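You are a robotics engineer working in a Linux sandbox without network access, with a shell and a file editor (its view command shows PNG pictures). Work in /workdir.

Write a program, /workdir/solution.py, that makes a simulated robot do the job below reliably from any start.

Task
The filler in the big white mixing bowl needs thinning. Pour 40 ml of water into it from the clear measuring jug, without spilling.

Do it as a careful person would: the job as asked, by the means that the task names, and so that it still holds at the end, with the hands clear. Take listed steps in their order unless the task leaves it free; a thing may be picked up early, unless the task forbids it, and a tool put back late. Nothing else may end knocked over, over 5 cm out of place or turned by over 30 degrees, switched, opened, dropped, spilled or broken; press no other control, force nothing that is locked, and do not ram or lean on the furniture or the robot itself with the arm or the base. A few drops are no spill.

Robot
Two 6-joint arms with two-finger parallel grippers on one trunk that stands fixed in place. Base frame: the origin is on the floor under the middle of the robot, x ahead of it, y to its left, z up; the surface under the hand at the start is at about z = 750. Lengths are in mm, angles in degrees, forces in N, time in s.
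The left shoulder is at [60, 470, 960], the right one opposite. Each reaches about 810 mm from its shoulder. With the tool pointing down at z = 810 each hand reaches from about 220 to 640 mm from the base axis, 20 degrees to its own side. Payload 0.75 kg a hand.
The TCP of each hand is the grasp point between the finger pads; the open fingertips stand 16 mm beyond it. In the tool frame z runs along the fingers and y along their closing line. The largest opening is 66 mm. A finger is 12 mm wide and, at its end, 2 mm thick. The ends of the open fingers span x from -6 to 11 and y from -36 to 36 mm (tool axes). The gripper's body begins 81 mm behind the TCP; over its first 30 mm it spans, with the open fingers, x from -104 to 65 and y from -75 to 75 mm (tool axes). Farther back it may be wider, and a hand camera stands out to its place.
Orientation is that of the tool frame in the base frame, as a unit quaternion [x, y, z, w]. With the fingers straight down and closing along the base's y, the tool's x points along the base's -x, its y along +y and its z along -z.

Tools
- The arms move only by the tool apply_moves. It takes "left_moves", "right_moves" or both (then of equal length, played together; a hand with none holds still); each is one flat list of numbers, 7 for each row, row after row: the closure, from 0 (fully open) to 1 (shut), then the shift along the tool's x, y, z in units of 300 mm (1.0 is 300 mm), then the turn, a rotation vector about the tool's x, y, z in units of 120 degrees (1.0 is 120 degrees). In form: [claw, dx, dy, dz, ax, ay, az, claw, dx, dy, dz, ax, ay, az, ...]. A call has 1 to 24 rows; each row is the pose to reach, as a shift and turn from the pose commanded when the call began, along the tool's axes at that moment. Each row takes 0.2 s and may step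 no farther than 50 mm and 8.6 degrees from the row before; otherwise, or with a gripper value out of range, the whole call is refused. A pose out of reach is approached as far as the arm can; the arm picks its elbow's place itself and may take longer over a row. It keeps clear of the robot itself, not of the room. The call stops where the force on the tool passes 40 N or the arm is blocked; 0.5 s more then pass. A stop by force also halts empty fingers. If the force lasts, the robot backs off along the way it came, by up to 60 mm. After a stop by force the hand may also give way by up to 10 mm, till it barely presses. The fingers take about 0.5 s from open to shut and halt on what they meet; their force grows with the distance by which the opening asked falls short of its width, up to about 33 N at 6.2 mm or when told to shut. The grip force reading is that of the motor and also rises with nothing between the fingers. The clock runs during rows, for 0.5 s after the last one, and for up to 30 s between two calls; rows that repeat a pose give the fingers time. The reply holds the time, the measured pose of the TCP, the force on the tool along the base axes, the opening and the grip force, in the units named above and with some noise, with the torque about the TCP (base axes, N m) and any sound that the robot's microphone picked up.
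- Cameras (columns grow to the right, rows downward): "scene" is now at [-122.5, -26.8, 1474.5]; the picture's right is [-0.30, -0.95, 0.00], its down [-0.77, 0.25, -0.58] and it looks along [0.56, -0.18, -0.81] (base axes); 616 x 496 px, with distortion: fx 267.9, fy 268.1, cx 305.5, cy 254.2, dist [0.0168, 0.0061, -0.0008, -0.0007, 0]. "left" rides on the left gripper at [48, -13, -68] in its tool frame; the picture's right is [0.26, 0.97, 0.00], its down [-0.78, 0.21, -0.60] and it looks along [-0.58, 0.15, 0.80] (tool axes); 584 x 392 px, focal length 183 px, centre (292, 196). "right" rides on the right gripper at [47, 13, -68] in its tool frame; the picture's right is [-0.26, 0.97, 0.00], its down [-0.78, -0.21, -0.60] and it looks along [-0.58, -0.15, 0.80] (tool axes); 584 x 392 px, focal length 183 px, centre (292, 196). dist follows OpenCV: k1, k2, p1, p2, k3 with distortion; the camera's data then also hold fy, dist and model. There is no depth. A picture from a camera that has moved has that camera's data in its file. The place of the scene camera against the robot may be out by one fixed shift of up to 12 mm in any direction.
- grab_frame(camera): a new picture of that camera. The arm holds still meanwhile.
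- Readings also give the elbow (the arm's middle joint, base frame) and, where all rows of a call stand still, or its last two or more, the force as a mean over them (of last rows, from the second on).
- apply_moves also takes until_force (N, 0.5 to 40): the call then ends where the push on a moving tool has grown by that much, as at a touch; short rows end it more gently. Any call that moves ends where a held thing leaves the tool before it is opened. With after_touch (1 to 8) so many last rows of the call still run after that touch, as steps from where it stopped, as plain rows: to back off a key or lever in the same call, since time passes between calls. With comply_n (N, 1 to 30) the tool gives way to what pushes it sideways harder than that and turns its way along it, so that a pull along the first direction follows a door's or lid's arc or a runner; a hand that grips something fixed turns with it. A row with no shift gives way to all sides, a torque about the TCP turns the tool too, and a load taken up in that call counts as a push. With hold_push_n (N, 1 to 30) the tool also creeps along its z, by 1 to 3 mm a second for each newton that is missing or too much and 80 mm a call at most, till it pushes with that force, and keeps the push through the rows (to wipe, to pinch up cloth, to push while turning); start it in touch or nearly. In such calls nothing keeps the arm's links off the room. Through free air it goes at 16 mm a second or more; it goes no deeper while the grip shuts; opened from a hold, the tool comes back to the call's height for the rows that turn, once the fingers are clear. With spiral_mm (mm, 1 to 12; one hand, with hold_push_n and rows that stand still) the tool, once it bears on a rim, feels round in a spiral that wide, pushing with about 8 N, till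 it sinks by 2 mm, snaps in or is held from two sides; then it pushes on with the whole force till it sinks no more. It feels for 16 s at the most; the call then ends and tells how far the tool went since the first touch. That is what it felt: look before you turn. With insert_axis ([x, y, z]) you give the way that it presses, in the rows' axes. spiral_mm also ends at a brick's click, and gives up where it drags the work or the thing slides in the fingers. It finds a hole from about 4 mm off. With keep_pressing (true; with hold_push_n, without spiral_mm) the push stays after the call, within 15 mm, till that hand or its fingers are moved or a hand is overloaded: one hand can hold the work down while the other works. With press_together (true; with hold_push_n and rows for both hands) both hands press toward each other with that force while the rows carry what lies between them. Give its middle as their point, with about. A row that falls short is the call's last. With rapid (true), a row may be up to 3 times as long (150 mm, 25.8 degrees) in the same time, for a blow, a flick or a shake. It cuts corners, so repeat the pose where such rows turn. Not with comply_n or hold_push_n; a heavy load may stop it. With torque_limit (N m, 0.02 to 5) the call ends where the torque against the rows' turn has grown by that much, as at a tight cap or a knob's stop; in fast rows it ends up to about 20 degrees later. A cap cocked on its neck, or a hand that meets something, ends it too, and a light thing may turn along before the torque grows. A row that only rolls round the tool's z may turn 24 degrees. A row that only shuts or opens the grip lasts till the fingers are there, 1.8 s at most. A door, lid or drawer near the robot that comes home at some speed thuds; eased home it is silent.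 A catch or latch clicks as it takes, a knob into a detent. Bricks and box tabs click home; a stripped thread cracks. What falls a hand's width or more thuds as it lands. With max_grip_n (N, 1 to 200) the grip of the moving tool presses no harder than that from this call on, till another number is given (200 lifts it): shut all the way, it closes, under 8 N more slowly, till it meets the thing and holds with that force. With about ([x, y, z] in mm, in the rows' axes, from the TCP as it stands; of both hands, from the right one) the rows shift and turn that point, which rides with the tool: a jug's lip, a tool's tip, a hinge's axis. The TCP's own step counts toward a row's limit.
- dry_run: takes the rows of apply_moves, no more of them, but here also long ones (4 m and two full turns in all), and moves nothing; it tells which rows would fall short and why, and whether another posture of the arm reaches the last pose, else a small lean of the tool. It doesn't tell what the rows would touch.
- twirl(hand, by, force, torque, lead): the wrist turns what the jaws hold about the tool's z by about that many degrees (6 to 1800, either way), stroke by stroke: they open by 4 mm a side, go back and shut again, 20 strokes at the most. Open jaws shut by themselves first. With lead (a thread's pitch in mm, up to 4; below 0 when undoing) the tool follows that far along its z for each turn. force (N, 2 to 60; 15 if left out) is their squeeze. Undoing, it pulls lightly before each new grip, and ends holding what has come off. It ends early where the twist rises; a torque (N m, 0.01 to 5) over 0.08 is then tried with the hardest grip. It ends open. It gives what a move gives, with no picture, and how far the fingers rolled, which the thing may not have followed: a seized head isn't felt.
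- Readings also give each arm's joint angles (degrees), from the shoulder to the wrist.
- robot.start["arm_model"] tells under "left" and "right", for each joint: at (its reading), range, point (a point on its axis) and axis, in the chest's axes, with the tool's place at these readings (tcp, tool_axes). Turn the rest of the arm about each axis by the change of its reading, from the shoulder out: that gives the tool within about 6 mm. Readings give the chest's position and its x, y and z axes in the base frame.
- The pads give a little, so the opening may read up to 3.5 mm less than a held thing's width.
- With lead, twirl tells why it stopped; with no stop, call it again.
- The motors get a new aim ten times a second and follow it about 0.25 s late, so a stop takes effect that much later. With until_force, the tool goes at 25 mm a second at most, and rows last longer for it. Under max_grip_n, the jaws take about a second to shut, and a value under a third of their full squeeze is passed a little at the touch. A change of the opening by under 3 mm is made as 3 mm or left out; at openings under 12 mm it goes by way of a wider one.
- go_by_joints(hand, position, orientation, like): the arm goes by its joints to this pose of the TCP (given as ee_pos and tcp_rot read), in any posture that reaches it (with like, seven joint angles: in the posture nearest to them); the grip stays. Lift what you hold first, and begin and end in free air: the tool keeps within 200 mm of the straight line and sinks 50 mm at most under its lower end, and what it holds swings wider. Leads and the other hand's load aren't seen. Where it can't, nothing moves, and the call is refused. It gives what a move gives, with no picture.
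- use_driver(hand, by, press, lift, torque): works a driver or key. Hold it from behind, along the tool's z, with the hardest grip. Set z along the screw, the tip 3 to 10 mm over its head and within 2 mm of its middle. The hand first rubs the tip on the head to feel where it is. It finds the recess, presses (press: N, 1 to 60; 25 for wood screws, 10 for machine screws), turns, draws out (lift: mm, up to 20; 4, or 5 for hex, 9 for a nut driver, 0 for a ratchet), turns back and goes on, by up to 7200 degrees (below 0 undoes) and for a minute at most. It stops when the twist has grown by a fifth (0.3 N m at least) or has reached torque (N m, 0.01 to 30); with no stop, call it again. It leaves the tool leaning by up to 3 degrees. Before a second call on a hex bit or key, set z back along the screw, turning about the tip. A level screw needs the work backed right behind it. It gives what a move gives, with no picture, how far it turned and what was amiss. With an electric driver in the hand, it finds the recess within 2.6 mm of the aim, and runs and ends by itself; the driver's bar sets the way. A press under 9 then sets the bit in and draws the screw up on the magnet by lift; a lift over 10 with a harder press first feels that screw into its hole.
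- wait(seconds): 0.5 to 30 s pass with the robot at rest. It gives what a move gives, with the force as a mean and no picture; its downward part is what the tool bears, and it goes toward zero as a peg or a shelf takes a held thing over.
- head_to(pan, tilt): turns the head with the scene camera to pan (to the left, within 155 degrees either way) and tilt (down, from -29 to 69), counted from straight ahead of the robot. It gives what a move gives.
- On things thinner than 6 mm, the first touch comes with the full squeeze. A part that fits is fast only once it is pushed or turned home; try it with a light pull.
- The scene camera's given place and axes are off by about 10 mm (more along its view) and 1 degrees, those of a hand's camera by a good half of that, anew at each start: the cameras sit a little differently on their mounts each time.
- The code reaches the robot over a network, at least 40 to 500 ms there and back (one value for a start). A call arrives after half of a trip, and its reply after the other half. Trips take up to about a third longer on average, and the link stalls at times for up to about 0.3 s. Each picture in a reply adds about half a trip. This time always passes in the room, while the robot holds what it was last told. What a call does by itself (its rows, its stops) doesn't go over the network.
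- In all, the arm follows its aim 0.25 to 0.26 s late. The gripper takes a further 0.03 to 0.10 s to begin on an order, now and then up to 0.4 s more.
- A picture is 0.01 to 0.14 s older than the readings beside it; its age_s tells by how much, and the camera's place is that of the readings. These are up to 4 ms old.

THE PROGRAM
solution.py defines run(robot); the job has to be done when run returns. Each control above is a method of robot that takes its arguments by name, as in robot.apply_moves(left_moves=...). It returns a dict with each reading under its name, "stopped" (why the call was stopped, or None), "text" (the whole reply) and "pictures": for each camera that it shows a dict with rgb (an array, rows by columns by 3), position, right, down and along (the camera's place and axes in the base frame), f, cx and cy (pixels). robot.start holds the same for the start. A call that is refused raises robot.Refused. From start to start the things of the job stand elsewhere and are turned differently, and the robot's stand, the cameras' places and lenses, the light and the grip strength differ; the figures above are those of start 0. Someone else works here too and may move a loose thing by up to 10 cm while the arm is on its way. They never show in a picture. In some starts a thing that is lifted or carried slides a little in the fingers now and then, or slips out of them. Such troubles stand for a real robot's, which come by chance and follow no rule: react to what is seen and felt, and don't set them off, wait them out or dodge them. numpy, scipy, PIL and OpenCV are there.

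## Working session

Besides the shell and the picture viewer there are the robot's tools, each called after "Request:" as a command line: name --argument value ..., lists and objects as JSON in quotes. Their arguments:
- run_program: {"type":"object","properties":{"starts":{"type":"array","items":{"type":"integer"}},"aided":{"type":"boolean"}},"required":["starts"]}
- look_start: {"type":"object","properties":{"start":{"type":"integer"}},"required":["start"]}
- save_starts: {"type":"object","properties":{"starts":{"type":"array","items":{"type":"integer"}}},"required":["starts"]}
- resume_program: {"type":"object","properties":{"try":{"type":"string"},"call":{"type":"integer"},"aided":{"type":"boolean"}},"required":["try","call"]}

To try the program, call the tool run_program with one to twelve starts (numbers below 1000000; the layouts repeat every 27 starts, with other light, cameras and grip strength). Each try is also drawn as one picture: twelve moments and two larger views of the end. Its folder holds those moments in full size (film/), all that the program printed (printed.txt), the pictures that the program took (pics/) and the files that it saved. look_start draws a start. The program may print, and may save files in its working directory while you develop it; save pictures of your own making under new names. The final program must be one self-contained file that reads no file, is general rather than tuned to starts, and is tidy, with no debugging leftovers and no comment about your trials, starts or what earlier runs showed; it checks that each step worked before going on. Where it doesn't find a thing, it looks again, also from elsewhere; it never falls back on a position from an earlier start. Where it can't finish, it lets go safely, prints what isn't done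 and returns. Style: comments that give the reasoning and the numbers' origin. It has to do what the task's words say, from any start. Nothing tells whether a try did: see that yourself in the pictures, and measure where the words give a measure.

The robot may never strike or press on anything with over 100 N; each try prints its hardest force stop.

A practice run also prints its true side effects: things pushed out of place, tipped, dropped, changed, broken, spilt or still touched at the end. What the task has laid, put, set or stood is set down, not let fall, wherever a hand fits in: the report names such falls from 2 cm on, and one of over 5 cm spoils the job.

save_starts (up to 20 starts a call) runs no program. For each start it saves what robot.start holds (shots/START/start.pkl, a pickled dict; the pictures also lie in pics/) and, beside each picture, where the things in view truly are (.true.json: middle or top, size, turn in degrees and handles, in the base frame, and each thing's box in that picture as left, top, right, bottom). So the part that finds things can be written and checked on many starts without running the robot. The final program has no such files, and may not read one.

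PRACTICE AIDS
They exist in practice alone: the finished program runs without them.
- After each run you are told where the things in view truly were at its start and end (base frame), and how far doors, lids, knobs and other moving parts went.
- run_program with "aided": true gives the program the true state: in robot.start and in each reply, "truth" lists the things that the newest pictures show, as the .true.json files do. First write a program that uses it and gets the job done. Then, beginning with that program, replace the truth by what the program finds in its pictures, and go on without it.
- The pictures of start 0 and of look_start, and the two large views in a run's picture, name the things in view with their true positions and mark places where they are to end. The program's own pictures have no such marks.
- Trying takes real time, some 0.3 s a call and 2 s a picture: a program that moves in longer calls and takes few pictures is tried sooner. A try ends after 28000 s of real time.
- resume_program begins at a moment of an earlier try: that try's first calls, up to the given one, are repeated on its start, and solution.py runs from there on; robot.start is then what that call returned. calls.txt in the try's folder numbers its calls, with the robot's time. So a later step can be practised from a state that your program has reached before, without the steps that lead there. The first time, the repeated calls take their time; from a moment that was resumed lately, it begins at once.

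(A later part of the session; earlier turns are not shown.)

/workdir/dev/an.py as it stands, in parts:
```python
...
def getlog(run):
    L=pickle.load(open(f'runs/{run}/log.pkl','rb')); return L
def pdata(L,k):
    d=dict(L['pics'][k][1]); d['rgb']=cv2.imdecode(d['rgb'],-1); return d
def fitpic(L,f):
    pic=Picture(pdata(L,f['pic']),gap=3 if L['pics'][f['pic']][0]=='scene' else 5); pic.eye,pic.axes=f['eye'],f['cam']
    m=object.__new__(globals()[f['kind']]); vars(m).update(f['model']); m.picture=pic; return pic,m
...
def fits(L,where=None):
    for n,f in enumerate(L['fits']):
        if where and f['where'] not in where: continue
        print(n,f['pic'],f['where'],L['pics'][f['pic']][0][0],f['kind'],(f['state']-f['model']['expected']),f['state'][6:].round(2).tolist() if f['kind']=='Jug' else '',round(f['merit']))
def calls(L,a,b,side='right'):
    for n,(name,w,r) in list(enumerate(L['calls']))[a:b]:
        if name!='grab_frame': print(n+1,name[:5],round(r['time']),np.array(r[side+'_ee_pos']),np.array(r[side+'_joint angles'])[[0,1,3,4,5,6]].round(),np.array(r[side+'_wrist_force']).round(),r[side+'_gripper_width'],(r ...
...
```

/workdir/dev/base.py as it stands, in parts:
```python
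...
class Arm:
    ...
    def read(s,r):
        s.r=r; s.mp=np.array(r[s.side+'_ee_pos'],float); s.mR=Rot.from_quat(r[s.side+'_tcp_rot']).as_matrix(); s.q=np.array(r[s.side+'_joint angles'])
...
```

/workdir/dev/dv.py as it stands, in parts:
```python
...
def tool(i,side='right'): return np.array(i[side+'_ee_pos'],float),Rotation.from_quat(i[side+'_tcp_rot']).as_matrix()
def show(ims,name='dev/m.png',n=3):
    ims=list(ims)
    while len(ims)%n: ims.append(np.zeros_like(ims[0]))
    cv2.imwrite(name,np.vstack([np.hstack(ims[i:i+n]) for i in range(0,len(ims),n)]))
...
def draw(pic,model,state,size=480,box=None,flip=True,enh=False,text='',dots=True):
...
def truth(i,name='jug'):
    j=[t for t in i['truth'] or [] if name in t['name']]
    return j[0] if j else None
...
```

Request:
run_program --starts '[227,4,242,119,2,13,216,134]' --aided true

```text
start 227: the program ran to its end; ended at 125 s after 96 calls; force stops 0; side effects: none; picture: runs/028_start227/film.png
truly, at the start (base frame, mm): measuring jug middle [369.0, 0.0, 822.0], turned -176.0 degrees; plastic mixing bowl middle [675.0, -94.0, 790.0], turned -90.0 degrees; tub lid middle [557.0, 133.0, 755.0], turned -90.0 degrees; plastic spoon middle [650.0, 109.0, 758.0], turned -72.0 degrees
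truly, at the end (base frame, mm): measuring jug middle [371.0, -43.0, 822.0], turned -179.0 degrees; plastic mixing bowl middle [675.0, -94.0, 790.0], turned -90.0 degrees; tub lid middle [557.0, 133.0, 755.0], turned -90.0 degrees
(28, 80, 14) 1

start 4: the program ran to its end; ended at 33 s after 19 calls; force stops 0; side effects: none; picture: runs/028_start4/film.png
truly, at the start (base frame, mm): measuring jug middle [317.0, -160.0, 822.0], turned 117.0 degrees; plastic mixing bowl middle [625.0, -194.0, 790.0], turned -90.0 degrees; tub lid middle [507.0, 33.0, 755.0], turned -90.0 degrees; plastic spoon middle [600.0, 9.0, 758.0], turned -72.0 degrees
truly, at the end (base frame, mm): measuring jug middle [317.0, -160.0, 822.0], turned 117.0 degrees; plastic mixing bowl middle [625.0, -194.0, 790.0], turned -90.0 degrees; tub lid middle [507.0, 33.0, 755.0], turned -90.0 degrees; plastic spoon middle [600.0, 9.0, 758.0], turned -72.0 degrees; wooden tray middle [525.0, 525.0, 781.0], turned -90.0 degrees; plastic drop sheet middle [646.0, -62.0, 752.0], its own corners [[421.0, 288.0, 764.0], [432.0, -409.0, 756.0], [857.0, -402.0, 751.0], [809.0, 283.0, 757.0]], 100% lying open
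[('experiment', 908), ('take', 713)] Trouble('the fingers did not shut on the handle')

start 242: the program ran to its end; ended at 97 s after 60 calls; force stops 0; side effects: water jug is still touched; picture: runs/028_start242/film.png
truly, at the start (base frame, mm): measuring jug middle [304.0, 40.0, 822.0], turned -82.0 degrees; plastic mixing bowl middle [625.0, -94.0, 790.0], turned -90.0 degrees; tub lid middle [507.0, 133.0, 755.0], turned -90.0 degrees; plastic spoon middle [600.0, 109.0, 758.0], turned -72.0 degrees
truly, at the end (base frame, mm): measuring jug middle [329.0, -5.0, 907.0], turned -83.0 degrees; plastic mixing bowl middle [625.0, -94.0, 790.0], turned -90.0 degrees; tub lid middle [507.0, 133.0, 755.0], turned -90.0 degrees; plastic spoon middle [600.0, 109.0, 758.0], turned -72.0 degrees; plastic drop sheet middle [646.0, 38.0, 752.0], its own corners [[421.0, 388.0, 764.0], [432.0, -309.0, 756.0], [857.0, -302.0, 751.0], [809.0, 383.0, 757.0]], 100% lying open; filler tub middle [732.0, 87.0, 786.0], turned -76.0 degrees
(10, 106, 14) -1
[('experiment', 911), ('carry', 727), ('go', 483), ('glide', 478), ('play', 467)] Trouble('the jug slipped out of the fingers')

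start 119: the program ran to its end; ended at 147 s after 95 calls; force stops 0; side effects: none; picture: runs/028_start119/film.png
truly, at the start (base frame, mm): measuring jug middle [369.0, 0.0, 822.0], turned -176.0 degrees; plastic mixing bowl middle [675.0, -94.0, 790.0], turned -90.0 degrees; tub lid middle [557.0, 133.0, 755.0], turned -90.0 degrees; plastic spoon middle [650.0, 109.0, 758.0], turned -72.0 degrees
truly, at the end (base frame, mm): measuring jug middle [260.0, -70.0, 822.0], turned 179.0 degrees; plastic mixing bowl middle [675.0, -94.0, 790.0], turned -90.0 degrees; tub lid middle [557.0, 133.0, 755.0], turned -90.0 degrees
(10, 106, 14) 1

start 2: the program ran to its end; ended at 43 s after 21 calls; force stops 0; side effects: none; picture: runs/028_start2/film.png
truly, at the start (base frame, mm): measuring jug middle [311.0, -82.0, 822.0], turned -75.0 degrees; plastic mixing bowl middle [625.0, -194.0, 790.0], turned -90.0 degrees; tub lid middle [507.0, 33.0, 755.0], turned -90.0 degrees
truly, at the end (base frame, mm): measuring jug middle [311.0, -82.0, 822.0], turned -75.0 degrees; plastic mixing bowl middle [625.0, -194.0, 790.0], turned -90.0 degrees; tub lid middle [507.0, 33.0, 755.0], turned -90.0 degrees; plastic spoon middle [600.0, 9.0, 758.0], turned -72.0 degrees; plastic drop sheet middle [646.0, -62.0, 752.0], its own corners [[421.0, 288.0, 764.0], [432.0, -409.0, 756.0], [857.0, -402.0, 751.0], [809.0, 283.0, 757.0]], 100% lying open; wooden tray middle [525.0, 525.0, 781.0], turned -90.0 degrees
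[('experiment', 908), ('take', 713)] Trouble('the fingers did not shut on the handle')

start 13: the program ran to its end; ended at 120 s after 80 calls; force stops 0; side effects: water jug is still touched; picture: runs/028_start13/film.png
truly, at the start (base frame, mm): measuring jug middle [365.0, -79.0, 822.0], turned -76.0 degrees; plastic mixing bowl middle [675.0, -194.0, 790.0], turned -90.0 degrees; tub lid middle [557.0, 33.0, 755.0], turned -90.0 degrees
truly, at the end (base frame, mm): measuring jug middle [413.0, -158.0, 958.0], turned -80.0 degrees; plastic mixing bowl middle [675.0, -194.0, 790.0], turned -90.0 degrees; tub lid middle [557.0, 33.0, 755.0], turned -90.0 degrees; plastic drop sheet middle [696.0, -62.0, 752.0], its own corners [[471.0, 288.0, 764.0], [482.0, -409.0, 756.0], [907.0, -402.0, 751.0], [859.0, 283.0, 757.0]], 100% lying open; plastic spoon middle [650.0, 9.0, 758.0], turned -72.0 degrees; wooden tray middle [575.0, 525.0, 781.0], turned -90.0 degrees; filler tub middle [782.0, -13.0, 786.0], turned -76.0 degrees
(10, 82, 14) -1
[('experiment', 911), ('carry', 727), ('go', 483), ('glide', 478), ('play', 467)] Trouble('the jug slipped out of the fingers')

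start 216: the program ran to its end; ended at 122 s after 81 calls; force stops 0; side effects: water jug is still touched; picture: runs/028_start216/film.png
truly, at the start (base frame, mm): measuring jug middle [326.0, -51.0, 822.0], turned 95.0 degrees; plastic mixing bowl middle [625.0, -94.0, 790.0], turned -90.0 degrees; tub lid middle [507.0, 133.0, 755.0], turned -90.0 degrees; plastic spoon middle [600.0, 109.0, 758.0], turned -72.0 degrees; plastic drop sheet middle [646.0, 38.0, 752.0], its own corners [[421.0, 388.0, 764.0], [432.0, -309.0, 756.0], [857.0, -302.0, 751.0], [809.0, 383.0, 757.0]], 100% lying open
truly, at the end (base frame, mm): measuring jug middle [388.0, -121.0, 973.0], turned 95.0 degrees; plastic mixing bowl middle [625.0, -94.0, 790.0], turned -90.0 degrees; tub lid middle [507.0, 133.0, 755.0], turned -90.0 degrees; plastic spoon middle [600.0, 109.0, 758.0], turned -72.0 degrees; plastic drop sheet middle [646.0, 38.0, 752.0], its own corners [[421.0, 388.0, 764.0], [432.0, -309.0, 756.0], [857.0, -302.0, 751.0], [809.0, 383.0, 757.0]], 100% lying open; filler tub middle [732.0, 87.0, 786.0], turned -76.0 degrees
(10, 103, 30) 1
[('experiment', 911), ('carry', 727), ('go', 483), ('glide', 478), ('play', 467)] Trouble('the jug slipped out of the fingers')

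start 134: the program ran to its end; ended at 122 s after 98 calls; force stops 0; side effects: water jug is still touched; picture: runs/028_start134/film.png
truly, at the start (base frame, mm): measuring jug middle [304.0, 39.0, 822.0], turned -82.0 degrees; plastic mixing bowl middle [625.0, -94.0, 790.0], turned -90.0 degrees; tub lid middle [507.0, 133.0, 755.0], turned -90.0 degrees
truly, at the end (base frame, mm): measuring jug middle [286.0, 14.0, 841.0], turned -70.0 degrees; plastic mixing bowl middle [625.0, -94.0, 790.0], turned -90.0 degrees; tub lid middle [507.0, 133.0, 755.0], turned -90.0 degrees; plastic spoon middle [600.0, 109.0, 758.0], turned -72.0 degrees; plastic drop sheet middle [646.0, 38.0, 752.0], its own corners [[421.0, 388.0, 764.0], [432.0, -309.0, 756.0], [857.0, -302.0, 751.0], [809.0, 383.0, 757.0]], 100% lying open
(18, 78, 28) -1
```

```bash
cd /workdir; cat dev/r3.py; for s in 227 242 119 13 216 134; do echo == $s; python dev/r3.py 028_start$s 2>&1 | cut -c1-170 | awk 'NR<=3 || NR%2==0'; tail -3 runs/028_start$s/calls.txt | cut -c1-300; done
```

```text
exec(open('dev/an.py').read())
def true_pose(i,hint):
    j=truth(i); c=np.array(j['centre']); h=np.array(j['handles'][0]); ext=j['foot_top_z'][1]-j['foot_top_z'][0]
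    def res(v):
        A=turn(v)@hint
        return np.r_[(A@[-80.5,0,7.5]-(h-c))/.5,(lean(A)-j['tilt'])/.3,(np.abs(A[2])@[173,120,145]-ext)/.6,wrapped(heading(A[:,0])-j['yaw']-180)/.5,v/30]
    sol=min((least_squares(res,hint@np.array(v0,float)) for v0 in ([10,0,0],[-10,0,0],[0,3,0])),key=lambda s:s.cost)
    A=turn(sol.x)@hint; return c-A@[-11.5,0,72.5],A,sol.cost
if __name__=='__main__':
  for r in sys.argv[1:]:
    L=getlog(r); print('==',r); last=None; out=''
    for k,(c,d,i) in enumerate(L['pics']):
        g=[(p,a) for cc,p,a in L['notes'] if a[0]=='grip' and p<=k]
        if c!='right' or not g or i['right_gripper_width']>20 or not truth(i): continue
        p,a=g[-1]; P,R=tool(i); hint=R@a[4].T; b,A,cost=true_pose(i,hint)
        v=np.r_[R.T@(b+A@BAR-P),turn_vector(hint.T@A)]
        if last is None or last[0]!=p: out+=f'\n g{a[1]}'
        if last is None or last[0]!=p or np.abs(v-last[1]).max()>3.5: out+=f" [{k} {lean(hint):.0f}° bar{v[:3].round().astype(int).tolist()} rot{v[3:].round().astype(int).tolist()} w{i['right_gripper_width']}]".replace(', ',',')
        last=p,v
    print(out[1:])
== 227
== 028_start227
 g1 [6 2° bar[-14,3,-13] rot[-1,1,-5] w8.9] [7 1° bar[-8,-2,-19] rot[2,7,-1] w8.2] [8 1° bar[-12,-3,-19] rot[4,6,-2] w8.2] [11 1° bar[-14,-3,-16] rot[-4,7,-1] w8.2] [12 1
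94 121.0 s apply_moves
95 122.9 s apply_moves
96 124.5 s apply_moves
== 242
== 028_start242
 g-1 [4 1° bar[3,-7,-11] rot[0,-1,-1] w4.9] [9 3° bar[0,-6,-16] rot[8,1,-1] w3.4]
58 94.4 s apply_moves
59 94.7 s grab_frame
60 97.1 s apply_moves
== 119
== 028_start119
 g1 [5 1° bar[11,4,-15] rot[-1,0,-2] w5.3] [7 1° bar[4,1,-17] rot[-14,4,-4] w4.0] [9 2° bar[7,3,-27] rot[10,3,-5] w4.0] [10 1° bar[3,2,-17] rot[-14,4,-4] w4.0] [12 2° bar
93 142.4 s apply_moves
94 144.6 s apply_moves
95 146.4 s apply_moves
== 13
== 028_start13
 g-1 [5 2° bar[-19,-30,-11] rot[-1,1,-5] w4.6] [7 2° bar[-10,-25,-13] rot[2,3,-6] w3.6] [9 2° bar[-14,-27,-17] rot[-4,3,-6] w3.6] [10 2° bar[-11,-25,-12] rot[2,3,-6] w3.6
78 117.1 s apply_moves
79 117.4 s grab_frame
80 119.7 s apply_moves
== 216
== 028_start216
 g1 [4 3° bar[-11,7,-21] rot[2,-3,3] w3.6] [7 4° bar[-10,5,-19] rot[1,-1,2] w3.4] [14 5° bar[-10,7,-25] rot[6,-1,3] w3.1] [15 4° bar[-10,4,-21] rot[-1,-1,3] w3.1] [23 5° 
79 119.3 s apply_moves
80 119.6 s grab_frame
81 121.9 s apply_moves
== 134
== 028_start134
 g-1 [5 1° bar[-24,-8,-13] rot[0,-1,-2] w6.5] [19 3° bar[-18,-5,-16] rot[-1,3,-2] w5.7] [26 2° bar[-9,-6,-20] rot[4,2,-5] w4.2] [33 1° bar[-5,-6,-22] rot[9,1,-5] w3.0]
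96 119.4 s apply_moves
97 120.8 s apply_moves
98 122.3 s apply_moves
```

```bash
cd /workdir; cat dev/an.py | head -60; cat > dev/r4.py <<'EOF'
exec(open('dev/an.py').read())
for r in sys.argv[1:]:
    L=getlog(r); print('==',r)
    print(' '.join(f"{c[2]['right_gripper_width']}/{c[2]['right_grasp_force']:.0f}" for c in L['calls'] if 'right_gripper_width' in c[2] and c[2]['right_gripper_width']<20))
    print([c[2]['stopped'] for c in L['calls'] if c[2].get('stopped')])
EOF
python dev/r4.py 028_start{227,4,242,119,2,13,216,134}; for s in 227 119 13 216; do python dev/r3.py 028_start$s | cut -c1-1500; done
```

```text
exec(open('dev/dv.py').read())
exec(open('dev/job.py').read())
np.set_printoptions(precision=1)
def getlog(run):
    L=pickle.load(open(f'runs/{run}/log.pkl','rb')); return L
def pdata(L,k):
    d=dict(L['pics'][k][1]); d['rgb']=cv2.imdecode(d['rgb'],-1); return d
def fitpic(L,f):
    pic=Picture(pdata(L,f['pic']),gap=3 if L['pics'][f['pic']][0]=='scene' else 5); pic.eye,pic.axes=f['eye'],f['cam']
    m=object.__new__(globals()[f['kind']]); vars(m).update(f['model']); m.picture=pic; return pic,m
def vol(h): return np.pi*((47.84+10.03*h/145)**3-(47.84+10.03*3.67/145)**3)/(3*10.03/145)/1000
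def inhand(L):
    for k,(c,d,i) in enumerate(L['pics']):
        j=truth(i)
        if j and i['right_gripper_width']<20:
            P,R=tool(i); print(k,c[0],round(i['time']),(R.T@(np.array(j['centre'])-P)).round(),j.get('tilt'),j['yaw'],j['foot_top_z'][0],i['right_gripper_width'],end=' | ' if k%2 else '\n')
    print()
def fits(L,where=None):
    for n,f in enumerate(L['fits']):
        if where and f['where'] not in where: continue
        print(n,f['pic'],f['where'],L['pics'][f['pic']][0][0],f['kind'],(f['state']-f['model']['expected']),f['state'][6:].round(2).tolist() if f['kind']=='Jug' else '',round(f['merit']))
def calls(L,a,b,side='right'):
    for n,(name,w,r) in list(enumerate(L['calls']))[a:b]:
        if name!='grab_frame': print(n+1,name[:5],round(r['time']),np.array(r[side+'_ee_pos']),np.array(r[side+'_joint angles'])[[0,1,3,4,5,6]].round(),np.array(r[side+'_wrist_force']).round(),r[side+'_gripper_width'],(r['stopped'] or '')[:50])
def overlay(L,ns,n=4,size=440,**k):
    show([draw(*fitpic(L,L['fits'][i]),L['fits'][i]['state'],size=size,text=str(i),flip=L['pics'][L['fits'][i]['pic']][0]!='scene',**k) for i in ns],n=n)
def raw(L,ks,n=3):
    show([cv2.putText(cv2.cvtColor(pdata(L,k)['rgb'],cv2.COLOR_RGB2BGR)[::-1,::-1].copy(),str(k),(5,20),0,.7,(0,255,255),2) for k in ks],n=n)
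== 028_start227
8.9/33 8.8/33 8.2/33 8.2/33 8.2/34 8.2/33 8.2/33 8.2/33 6.6/33 6.6/33 6.6/33 6.6/33 6.6/33 5.5/33 5.5/33 5.5/33 5.5/33 5.5/33 5.5/33 5.5/33 5.5/33 5.5/33 5.5/33 5.5/33 5.1/32 4.3/33 4.3/33 4.3/33 4.3/33 4.3/33 4.3/33 4.0/34 4.0/33 4.0/33 4.0/33 4.0/33 4.0/33 4.0/33 4.0/33 4.0/33
["stopped in row 8 (right hand): the force on the tool changed by as much as was asked; the commanded pose now lies on the row's line, as far along as the tool got", "stopped in row 3 (right hand): the force on the tool changed by as much as was asked; the commanded pose now lies on the row's line, as far along as the tool got"]
== 028_start4
0.0/24
[]
== 028_start242
4.9/33 4.8/33 4.8/33 4.8/32 4.3/33 4.3/33 3.4/33 3.4/34 3.4/33 3.4/33 3.0/33 3.0/33 3.0/33 2.9/33 3.0/34 3.0/32 2.9/33 3.0/33 3.0/33 3.0/33 2.3/33
[]
== 028_start119
5.3/33 5.1/33 5.1/33 4.0/33 4.0/34 4.0/33 4.0/33 4.0/33 4.0/34 4.0/33 4.0/33 3.2/33 3.2/33 3.2/32 3.2/34 3.2/34 2.9/33 2.9/34 2.9/33 2.9/33 2.9/33 2.9/33 2.9/33 2.9/33 2.9/32 2.9/34 2.9/33 2.9/33 2.9/33 2.9/33 2.9/33 2.9/33 2.9/33 2.9/33 2.9/33 2.9/33 2.9/33 2.9/33 2.9/32 2.9/33
["stopped in row 6 (right hand): the force on the tool changed by as much as was asked; the commanded pose now lies on the row's line, as far along as the tool got", "stopped in row 3 (right hand): the force on the tool changed by as much as was asked; the commanded pose now lies on the row's line, as far along as the tool got"]
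== 028_start2
0.0/26
[]
== 028_start13
4.6/33 4.3/33 4.3/33 3.6/33 3.6/33 3.6/34 3.6/33 3.6/33 3.6/33 3.6/33 3.6/33 3.6/33 3.6/34 3.6/33 3.6/33 3.6/33 3.6/33 3.6/33 3.6/33 3.6/33 3.6/34 3.6/33 3.6/33 3.6/33 3.6/32 3.6/33 3.6/33 3.6/33 3.6/33 2.6/33 2.6/33 2.3/33
[]
== 028_start216
3.6/33 3.4/33 3.4/33 3.4/33 3.4/33 3.4/33 3.4/33 3.4/33 3.4/33 3.4/33 3.4/33 3.1/33 3.1/33 3.1/33 3.1/33 3.1/32 3.1/33 3.1/34 3.1/33 3.1/34 3.1/34 3.1/33 3.1/33 3.1/33 2.5/33 2.5/33 2.5/33 2.5/33 2.5/33 2.5/32 2.5/34 2.2/33
[]
== 028_start134
6.5/29 6.5/29 6.5/29 6.5/29 6.5/29 6.5/29 6.5/29 6.5/29 6.5/29 6.5/28 6.5/29 6.5/29 6.5/29 6.5/29 6.5/29 5.7/29 5.7/29 5.7/29 5.7/29 5.7/29 5.7/29 5.7/29 4.2/29 3.8/29 3.8/29 3.8/29 3.8/29 3.8/29 3.8/29 3.0/29 3.0/29 3.0/29 2.7/29 2.7/29 2.7/29 2.7/29 2.7/29 2.7/29 2.7/28 2.7/29
["stopped in row 9 (right hand): the force on the tool changed by as much as was asked; the commanded pose now lies on the row's line, as far along as the tool got", "stopped in row 3 (right hand): the force on the tool changed by as much as was asked; the commanded pose now lies on the row's line, as far along as the tool got"]
== 028_start227
 g1 [6 2° bar[-14,3,-13] rot[-1,1,-5] w8.9] [7 1° bar[-8,-2,-19] rot[2,7,-1] w8.2] [8 1° bar[-12,-3,-19] rot[4,6,-2] w8.2] [11 1° bar[-14,-3,-16] rot[-4,7,-1] w8.2] [12 1° bar[-12,-2,-20] rot[4,7,-1] w8.2] [13 3° bar[-7,-1,-20] rot[2,6,0] w6.6] [15 1° bar[-11,-2,-18] rot[-5,6,0] w6.6] [16 3° bar[-7,-1,-21] rot[2,6,0] w6.6] [18 2° bar[-7,-1,-22] rot[-2,6,0] w5.5] [29 1° bar[-3,-1,-26] rot[5,5,-2] w5.1] [30 2° bar[-4,0,-22] rot[-10,5,-2] w4.3] [31 3° bar[2,0,-28] rot[6,5,-3] w4.3] [32 1° bar[-4,-1,-22] rot[-9,5,-2] w4.3] [34 3° bar[2,1,-28] rot[6,5,-3] w4.3] [35 1° bar[-4,-1,-22] rot[-9,5,-1] w4.3] [37 3° bar[5,2,-30] rot[8,4,-3] w4.0] [38 1°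 bar[-2,-1,-21] rot[-12,4,-1] w4.0]
== 028_start119
 g1 [5 1° bar[11,4,-15] rot[-1,0,-2] w5.3] [7 1° bar[4,1,-17] rot[-14,4,-4] w4.0] [9 2° bar[7,3,-27] rot[10,3,-5] w4.0] [10 1° bar[3,2,-17] rot[-14,4,-4] w4.0] [12 2° bar[7,3,-28] rot[10,3,-5] w4.0] [13 1° bar[4,1,-17] rot[-14,4,-3] w4.0] [15 2° bar[4,2,-30] rot[8,3,-5] w3.2] [16 1° bar[2,1,-20] rot[-11,4,-3] w3.2] [18 2° bar[4,3,-30] rot[8,3,-5] w3.2] [19 1° bar[1,1,-21] rot[-11,4,-3] w3.2] [21 2° bar[4,3,-32] rot[8,4,-3] w2.9] [22 1° bar[1,1,-23] rot[-11,4,-3] w2.9] [24 2° bar[4,3,-32] rot[8,3,-4] w2.9] [25 1° bar[1,2,-23] rot[-11,4,-3] w2.9] [27 2° bar[4,2,-32] rot[8,4,-4] w2.9] [28 1° bar[2,1,-23] rot[-12,4,-2] w2.9] [30 2° bar[4,3,-31] rot[8,4,-4] w2.9] [31 1° bar[2,1,-23] rot[-12,4,-2] w2.9] [33 2° bar[4,3,-32] rot[8,4,-4] w2.9] [34 1° bar[2,1,-23] rot[-12,4,-2] w2.9] [36 2° bar[5,3,-32] rot[9,3,-4] w2.9] [37 1° bar[1,2,-22] rot[-12,4,-2] w2.9]
== 028_start13
 g-1 [5 2° bar[-19,-30,-11] rot[-1,1,-5] w4.6] [7 2° bar[-10,-25,-13] rot[2,3,-6] w3.6] [9 2° bar[-14,-27,-17] rot[-4,3,-6] w3.6] [10 2° bar[-11,-25,-12] rot[2,3,-6] w3.6] [13 2° bar[-11,-26,-13] rot[2,3,-6] w3.6] [16 3° bar[-11,-26,-13] rot[2,3,-6] w3.6] [18 2° bar[-15,-28,-16] rot[-3,3,-6] w3.6] [19 2° bar[-11,-25,-13] rot[2,3,-6] w3.6] [20 2° bar[-13,-26,-18] rot[-6,2,-5] w3.6] [21 2° bar[-15,-28,-14] rot[1,3,-6] w3.6] [22 2° bar[-11,-26,-13] rot[2,3,-6] w3.6] [23 2° bar[-13,-26,-18] rot[-6,2,-5] w3.6] [25 2° bar[-11,-25,-13] rot[2,3,-6] w3.6] [28 2° bar[-11,-26,-12] rot[2,3,-6] w3.6] [29 2° bar[-13,-25,-17] rot[-6,2,-5] w3.6] [30 2° bar[-15,-28,-14] rot[1,3,-7] w3.6] [31 3° bar[-11,-26,-13] rot[2,2,-6] w3.6] [34 2° bar[-7,-25,-16] rot[4,2,-8] w2.6]
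== 028_start216
 g1 [4 3° bar[-11,7,-21] rot[2,-3,3] w3.6] [7 4° bar[-10,5,-19] rot[1,-1,2] w3.4] [14 5° bar[-10,7,-25] rot[6,-1,3] w3.1] [15 4° bar[-10,4,-21] rot[-1,-1,3] w3.1] [23 5° bar[-9,6,-24] rot[6,-1,3] w3.1] [24 4° bar[-10,4,-22] rot[-1,-1,2] w3.1] [26 5° bar[-9,7,-24] rot[6,-1,3] w3.1] [27 4° bar[-10,4,-24] rot[-5,-2,3] w2.5]
```

```bash
cd /workdir; cat > dev/t8.py <<'EOF'
exec(open('dev/an.py').read())
ims=[]
for r in ('028_start4','028_start2'):
    L=getlog(r); print(r); fits(L); calls(L,8,30)
    for f in L['fits'][-3:]:
        ims.append(draw(*fitpic(L,f),f['state'],size=440,text=r[4:],flip=True))
    ims.append(cv2.resize(cv2.cvtColor(pdata(L,len(L['pics'])-1)['rgb'],cv2.COLOR_RGB2BGR)[::-1,::-1].copy(),ims[-1].shape[1::-1]))
show(ims,n=4)
EOF
python dev/t8.py
```

```text
028_start4
0 0 spot_bowl s Bowl [-1.7 -0.3  1.2]  86
1 1 picture r Fingers [-3.1 -2.1 -7.  -0.1 -0.2 -0.2]  32
2 1 overview r Jug [-1.7  0.8  1.6 -1.6 -0.6  1.   5.1  0.  -0. ] [37.13, 0.0, -0.0] 48
3 1 overview r Jug [ 0.   0.1 -0.2 -0.1 -0.  -0.8  0.2  0.   0. ] [37.34, 0.0, 0.0] 66
4 2 take r Jug [-5.2 18.7 10.8  0.4 -0.6  2.  -4.4 -0.  -0. ] [32.97, -0.0, -0.0] 49
5 3 take r Jug [ 0.7 -0.5 -3.2  0.2 -0.1 -1.4 -2.7  0.   0. ] [34.68, 0.0, 0.0] 43
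10 apply 23 [ 247.2 -103.4  882.4] [  84.   15.  136. -107.   50.  147.] [ -4. -12.   4.] 30.1 
11 apply 24 [ 248.2 -100.6  882.4] [  83.   15.  135. -107.   49.  148.] [ -3. -11.   4.] 30.1 
13 apply 27 [ 251.4 -100.7  855.2] [  83.   21.  134. -110.   51.  154.] [ -1. -10.   7.] 30.1 
14 apply 28 [254.  -99.1 854.6] [  83.   21.  134. -111.   51.  154.] [ -4. -10.   7.] 30.1 
15 apply 29 [254.5 -98.7 854.6] [  83.   21.  134. -111.   51.  154.] [ -3. -11.   8.] 30.1 
16 apply 29 [254.5 -98.6 854.7] [  83.   21.  134. -111.   51.  154.] [ -3. -11.   7.] 30.1 
17 apply 30 [254.6 -98.4 854.8] [  83.   21.  134. -111.   51.  154.] [ -2. -10.   7.] 30.1 
18 apply 31 [254.7 -98.2 854.9] [  83.   21.  134. -111.   51.  154.] [ -2. -10.   6.] 30.1 
19 apply 32 [254.5 -97.7 854.8] [  83.   21.  134. -111.   51.  154.] [ -2. -11.   8.] 0.0 
028_start2
0 0 spot_bowl s Bowl [ 15.9  -3.8 -16. ]  84
1 1 picture r Fingers [-5.   0.2  2.6  0.1 -0.2 -0.4]  35
2 1 overview r Jug [-3.8 -1.3 -0.6  0.8  1.2 -0.5  4.1  0.   0. ] [36.08, 0.0, 0.0] 46
3 1 overview r Jug [-0.4 -0.3  0.9  0.1  0.   0.3 -0.1  0.  -0. ] [35.95, 0.0, -0.0] 71
4 2 take r Jug [17.5 -9.4  2.3  0.6 -1.2 -1.7 -1.8  0.   0. ] [34.13, 0.0, 0.0] 61
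5 3 take r Jug [ 0.9  2.2 -0.6  0.1  0.2  0.7  0.1  0.   0. ] [36.09, 0.0, 0.0] 31
10 apply 27 [ 302.5 -187.   875.5] [  74.   14.  142. -105.   54.  154.] [ -6. -10.   5.] 30.0 
11 apply 28 [ 302.1 -184.9  873.8] [  74.   14.  142. -105.   54.  154.] [-1. -9.  4.] 30.0 
13 apply 33 [ 302.4 -182.4  844.4] [  78.   32.  141. -115.   76.  174.] [ 0. -7. 10.] 30.0 
14 apply 34 [ 302.4 -182.   844.5] [  78.   32.  141. -115.   76.  174.] [ 0. -7.  9.] 30.0 
15 apply 36 [ 302.4 -181.8  844.7] [  78.   32.  141. -115.   76.  174.] [ 0. -5.  9.] 30.0 
16 apply 37 [ 302.4 -181.6  844.7] [  78.   32.  141. -115.   76.  174.] [ 0. -4.  8.] 30.0 
17 apply 38 [ 302.4 -181.4  844.7] [  78.   32.  141. -115.   76.  174.] [ 0. -5.  8.] 30.0 
18 apply 39 [ 302.4 -181.3  844.8] [  78.   32.  141. -115.   76.  174.] [ 1. -5.  8.] 30.0 
19 apply 40 [ 302.3 -181.   844.7] [  78.   32.  141. -115.   76.  174.] [-1. -3.  6.] 30.0 
20 apply 41 [ 302.3 -180.9  844.7] [  78.   32.  141. -115.   76.  174.] [ 0. -3.  6.] 30.0 
21 apply 43 [ 302.2 -180.8  844. ] [  78.   32.  140. -115.   76.  174.] [-1. -3.  1.] 0.0 
```

View /workdir/runs/028_start4/film.png

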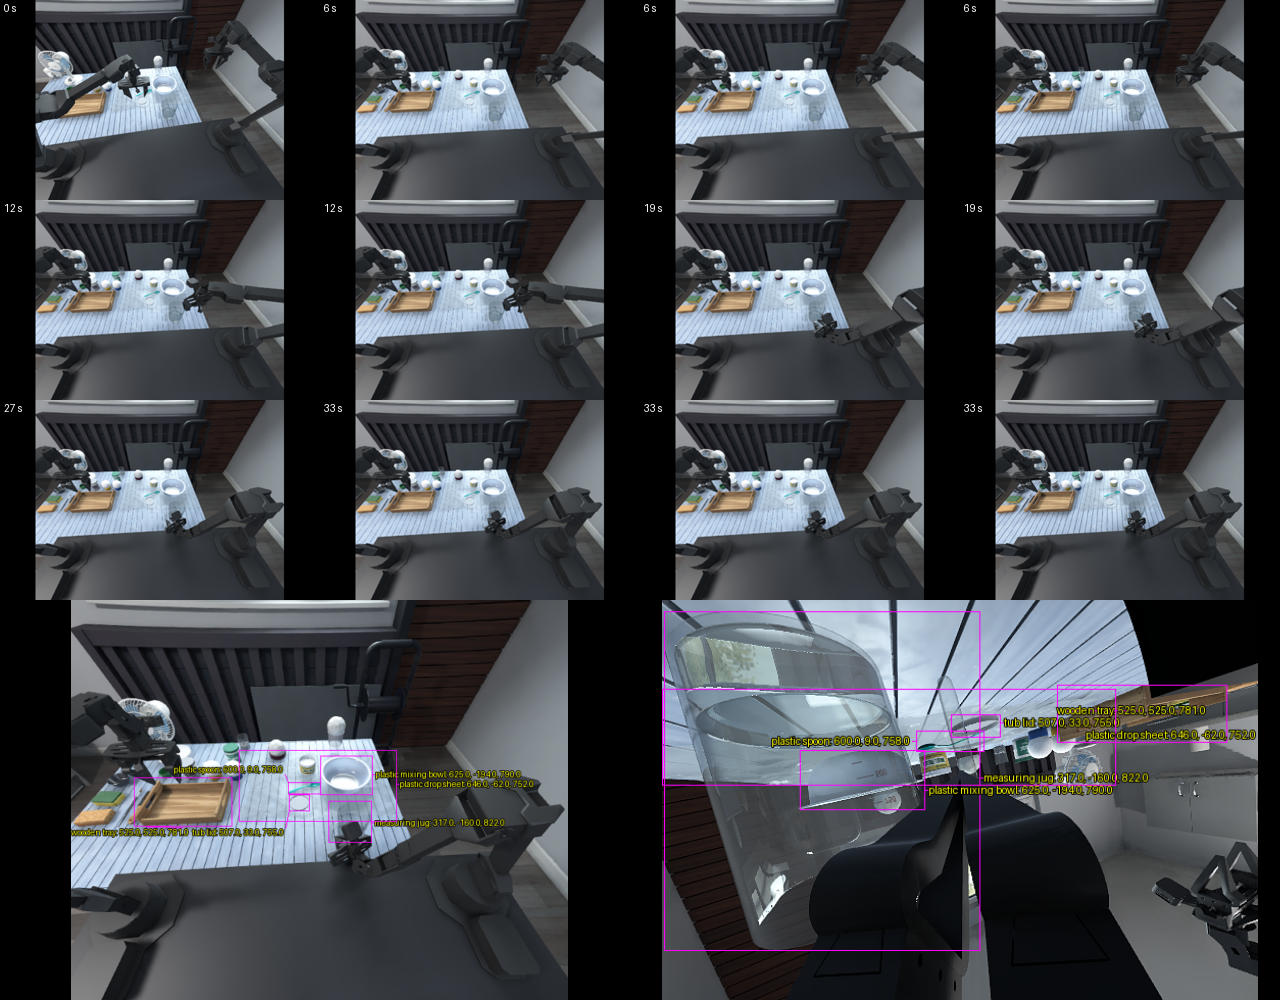

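```bash
cd /workdir; cat > dev/t8.py <<'EOF'
exec(open('dev/an.py').read())
ims=[]
for r in ('028_start227','028_start119','028_start216'):
    L=getlog(r); ks=[k for k,(c,d,i) in enumerate(L['pics']) if c=='right' and i['right_gripper_width']<20]
    for k in (ks[0],ks[4],ks[-1]):
        ims.append(cv2.putText(cv2.cvtColor(pdata(L,k)['rgb'],cv2.COLOR_RGB2BGR)[::-1,::-1].copy(),f"{r[9:]} {k} w{L['pics'][k][2]['right_gripper_width']}",(5,20),0,.7,(0,255,255),2))
show(ims,n=3)
L=getlog('027_start220')
print(set(k for c in L['calls'] for k in c[2]))
import re
print(set(l for c in L['calls'] for l in c[2].get('text','').split('\n') if not re.match(r'(left_|right_|time|chest|head)',l) and 'stopped' not in l))
EOF
python dev/t8.py | cut -c1-1500
```

```text
{'left_joint angles', 'left_wrist_force', 'right_joint angles', 'chest axes', 'left_torque', 'right_gripper_width', 'right_grasp_force', 'right_elbow', 'right_mean force', 'left_elbow', 'time', 'left_grasp_force', 'stopped in row 11 (right hand)', 'left_tcp_rot', "left joints allow a turn about the tool's z of", "right joints allow a turn about the tool's z of", 'right_ee_pos', 'left_mean force', 'right_wrist_force', 'stopped in row 12 (right hand)', 'left_ee_pos', 'text', 'stopped', 'head pan, tilt', 'taken', 'right_torque', 'left_gripper_width', 'chest position', 'right_tcp_rot'}
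{"right joints allow a turn about the tool's z of: [130.0, -220.0]", "right joints allow a turn about the tool's z of: [300.0, -50.0]", "left joints allow a turn about the tool's z of: [80.0, -260.0]", "right joints allow a turn about the tool's z of: [310.0, -30.0]", "right joints allow a turn about the tool's z of: [320.0, -30.0]", "left joints allow a turn about the tool's z of: [110.0, -230.0]", "right joints allow a turn about the tool's z of: [20.0, -150.0]", "right joints allow a turn about the tool's z of: [20.0, -120.0]", "right joints allow a turn about the tool's z of: [300.0, -40.0]", "left joints allow a turn about the tool's z of: [120.0, -220.0]", "right joints allow a turn about the tool's z of: [110.0, -230.0]", "right joints allow a turn about the tool's z of: [320.0, -20.0]", "right joints allow a turn about the tool's z of: [20.0, -140.0]", "left joints allow a turn about the tool's z of: [190.0, -150.0]", "right joints allow a turn about the tool's z of: [60.0, -280.0]", "right joints allow a turn about the tool's z of: [180.0, -170.0]", "right joints allow a turn about the tool's z of: [30.0, -320.0]", "right joints allow a turn about the tool's z of: [220.0, -130.0]", "left joints allow a turn about the tool's z of: [130.0, -210.0]", "right joints allow a turn about the tool's z of: [210.0, -130.0]", "right joints allow a turn about the tool's z of: [20.0, -80.0]", "right joints allow a turn about the tool's z of: [330.0, -10.0]", "right joints allow a 
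```

View /workdir/dev/m.png

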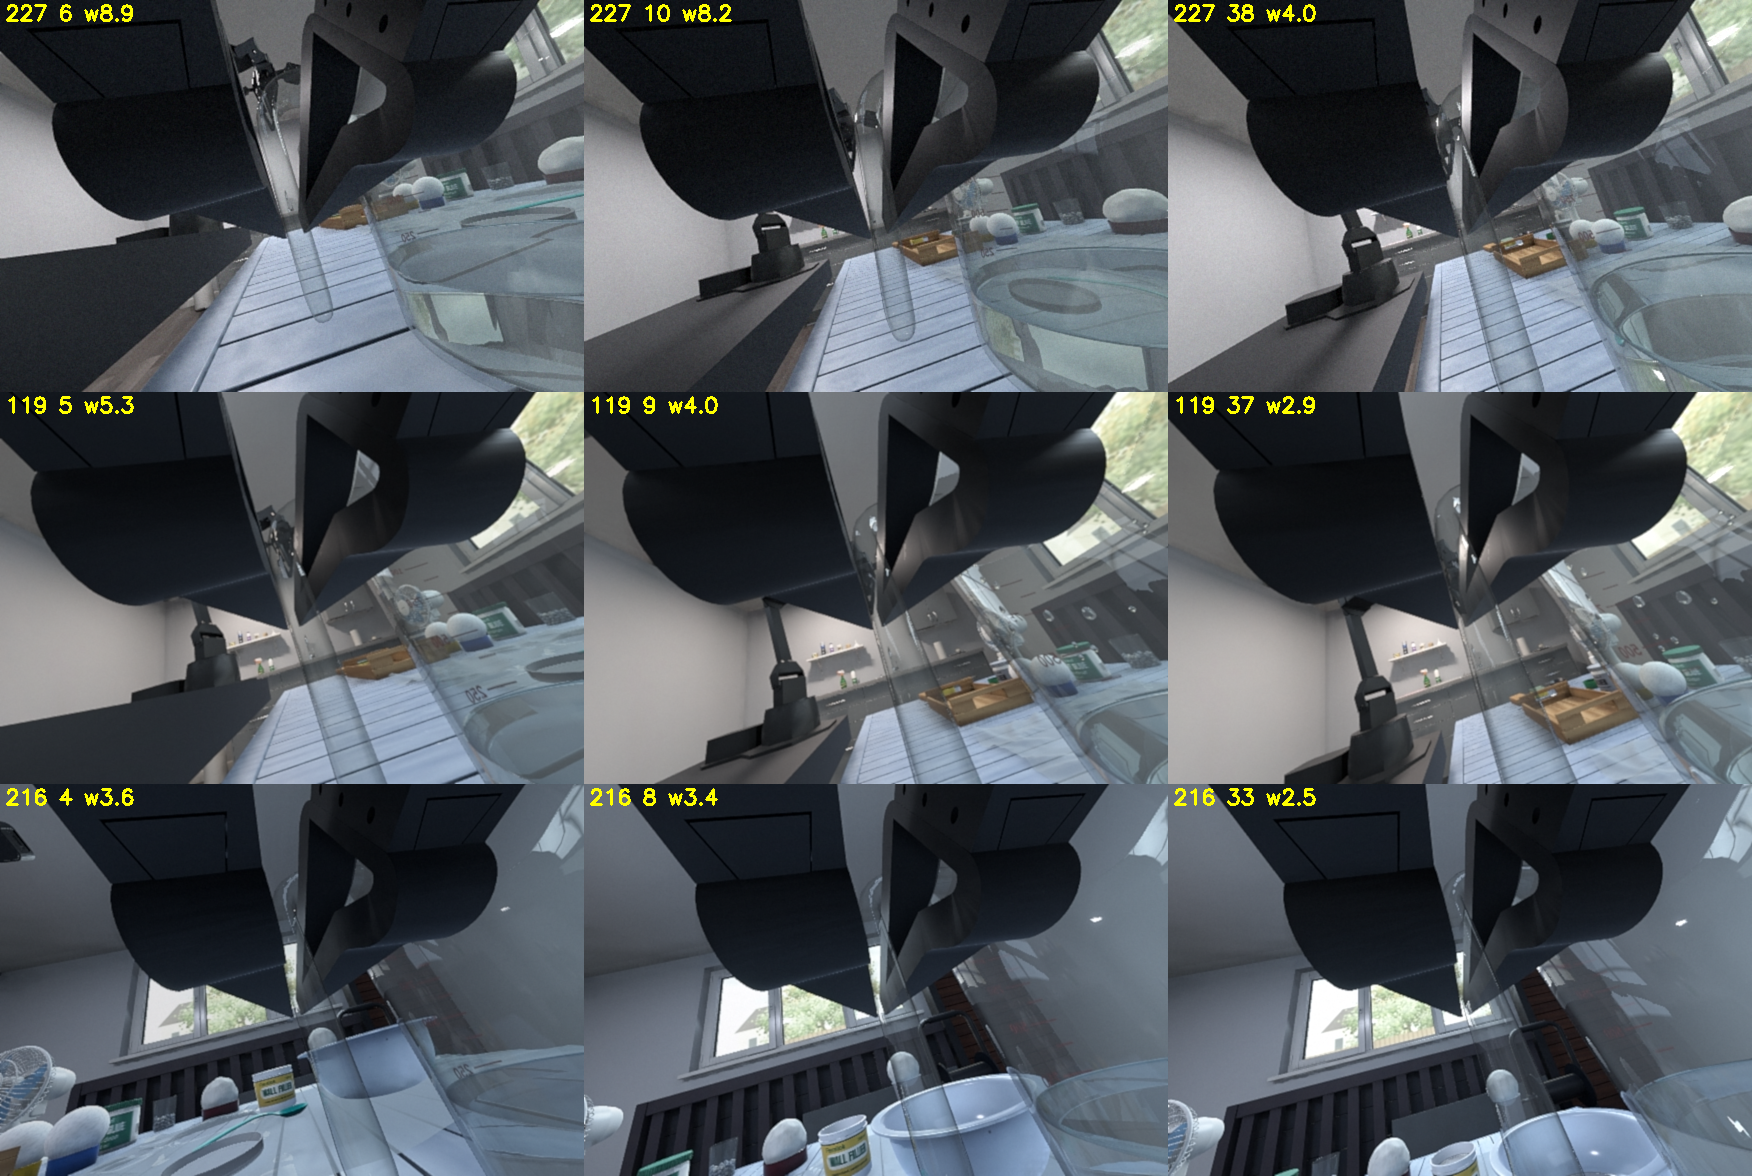

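```bash
cd /workdir; cat > dev/t8.py <<'EOF'
exec(open('dev/an.py').read())
ims=[]
for r in ('227','242','119','13','216','134'):
    L=getlog('028_start'+r); ks=[k for k,(c,d,i) in enumerate(L['pics']) if c=='right' and i['right_gripper_width']<20]
    print('==',r); out=[]; last=None
    for k in [ks[0]]+ks[2::3]:
        i=L['pics'][k][2]; j=truth(i); P,R=tool(i)
        if not j: continue
        v=np.r_[R.T@(np.array(j['centre'])-P),j['tilt'],i['right_gripper_width']]
        if last is None or np.abs(v-last).max()>1.5 or abs(v[4]-last[4])>.25: out.append(f"{k}:c{v[:3].round().astype(int).tolist()} t{j['tilt']} w{v[4]}".replace(', ',','))
        last=v
    print(' | '.join(out))
    if r in ('242','13','134'):
      for k in (ks[0],ks[4],ks[-1]):
        ims.append(cv2.putText(cv2.cvtColor(pdata(L,k)['rgb'],cv2.COLOR_RGB2BGR)[::-1,::-1].copy(),f"{r} {k} w{L['pics'][k][2]['right_gripper_width']}",(5,20),0,.7,(0,255,255),2))
show(ims,n=3)
L=getlog('027_start220')
print(set(l for c in L['calls'] for l in c[2].get('text','').split('\n') if not l.startswith(('left','right','time','chest','head','stopped'))))
EOF
python dev/t8.py | cut -c1-700
```

```text
== 227
6:c[18,-79,-5] t0 w8.9 | 8:c[23,-82,0] t8 w8.2 | 14:c[24,-81,-1] t8 w6.6 | 20:c[28,-80,-4] t7 w5.5 | 29:c[29,-80,-7] t8 w5.1 | 32:c[32,-80,-11] t11 w4.3 | 38:c[33,-81,-12] t13 w4.0
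== 242
4:c[31,77,-3] t0 w4.9 | 6:c[33,76,-5] t3 w4.8 | 9:c[31,76,-13] t10 w3.4 | 15:c[30,76,-15] t11 w3.0
== 119
5:c[43,-78,-14] t0 w5.3 | 7:c[41,-79,-24] t15 w4.0 | 16:c[39,-78,-25] t12 w3.2 | 22:c[38,-78,-27] t12 w2.9
== 13
5:c[12,51,3] t0 w4.6 | 7:c[23,55,2] t5 w3.6 | 34:c[26,55,-1] t7 w2.6
== 216
4:c[16,-76,-10] t0 w3.6 | 6:c[19,-78,-11] t2 w3.4 | 15:c[20,-78,-13] t4 w3.1 | 27:c[19,-78,-17] t7 w2.5
== 134
5:c[3,75,-1] t0 w6.5 | 7:c[10,76,-1] t5 w6.5 | 19:c[15,75,-1] t6 w5.7 | 28:c[22,76,-4] t7 w3.8 | 34:c[27,76,-9] t11 w3.0 | 37:c[28,76,-12] t14 w2.7
{'taken'}
```

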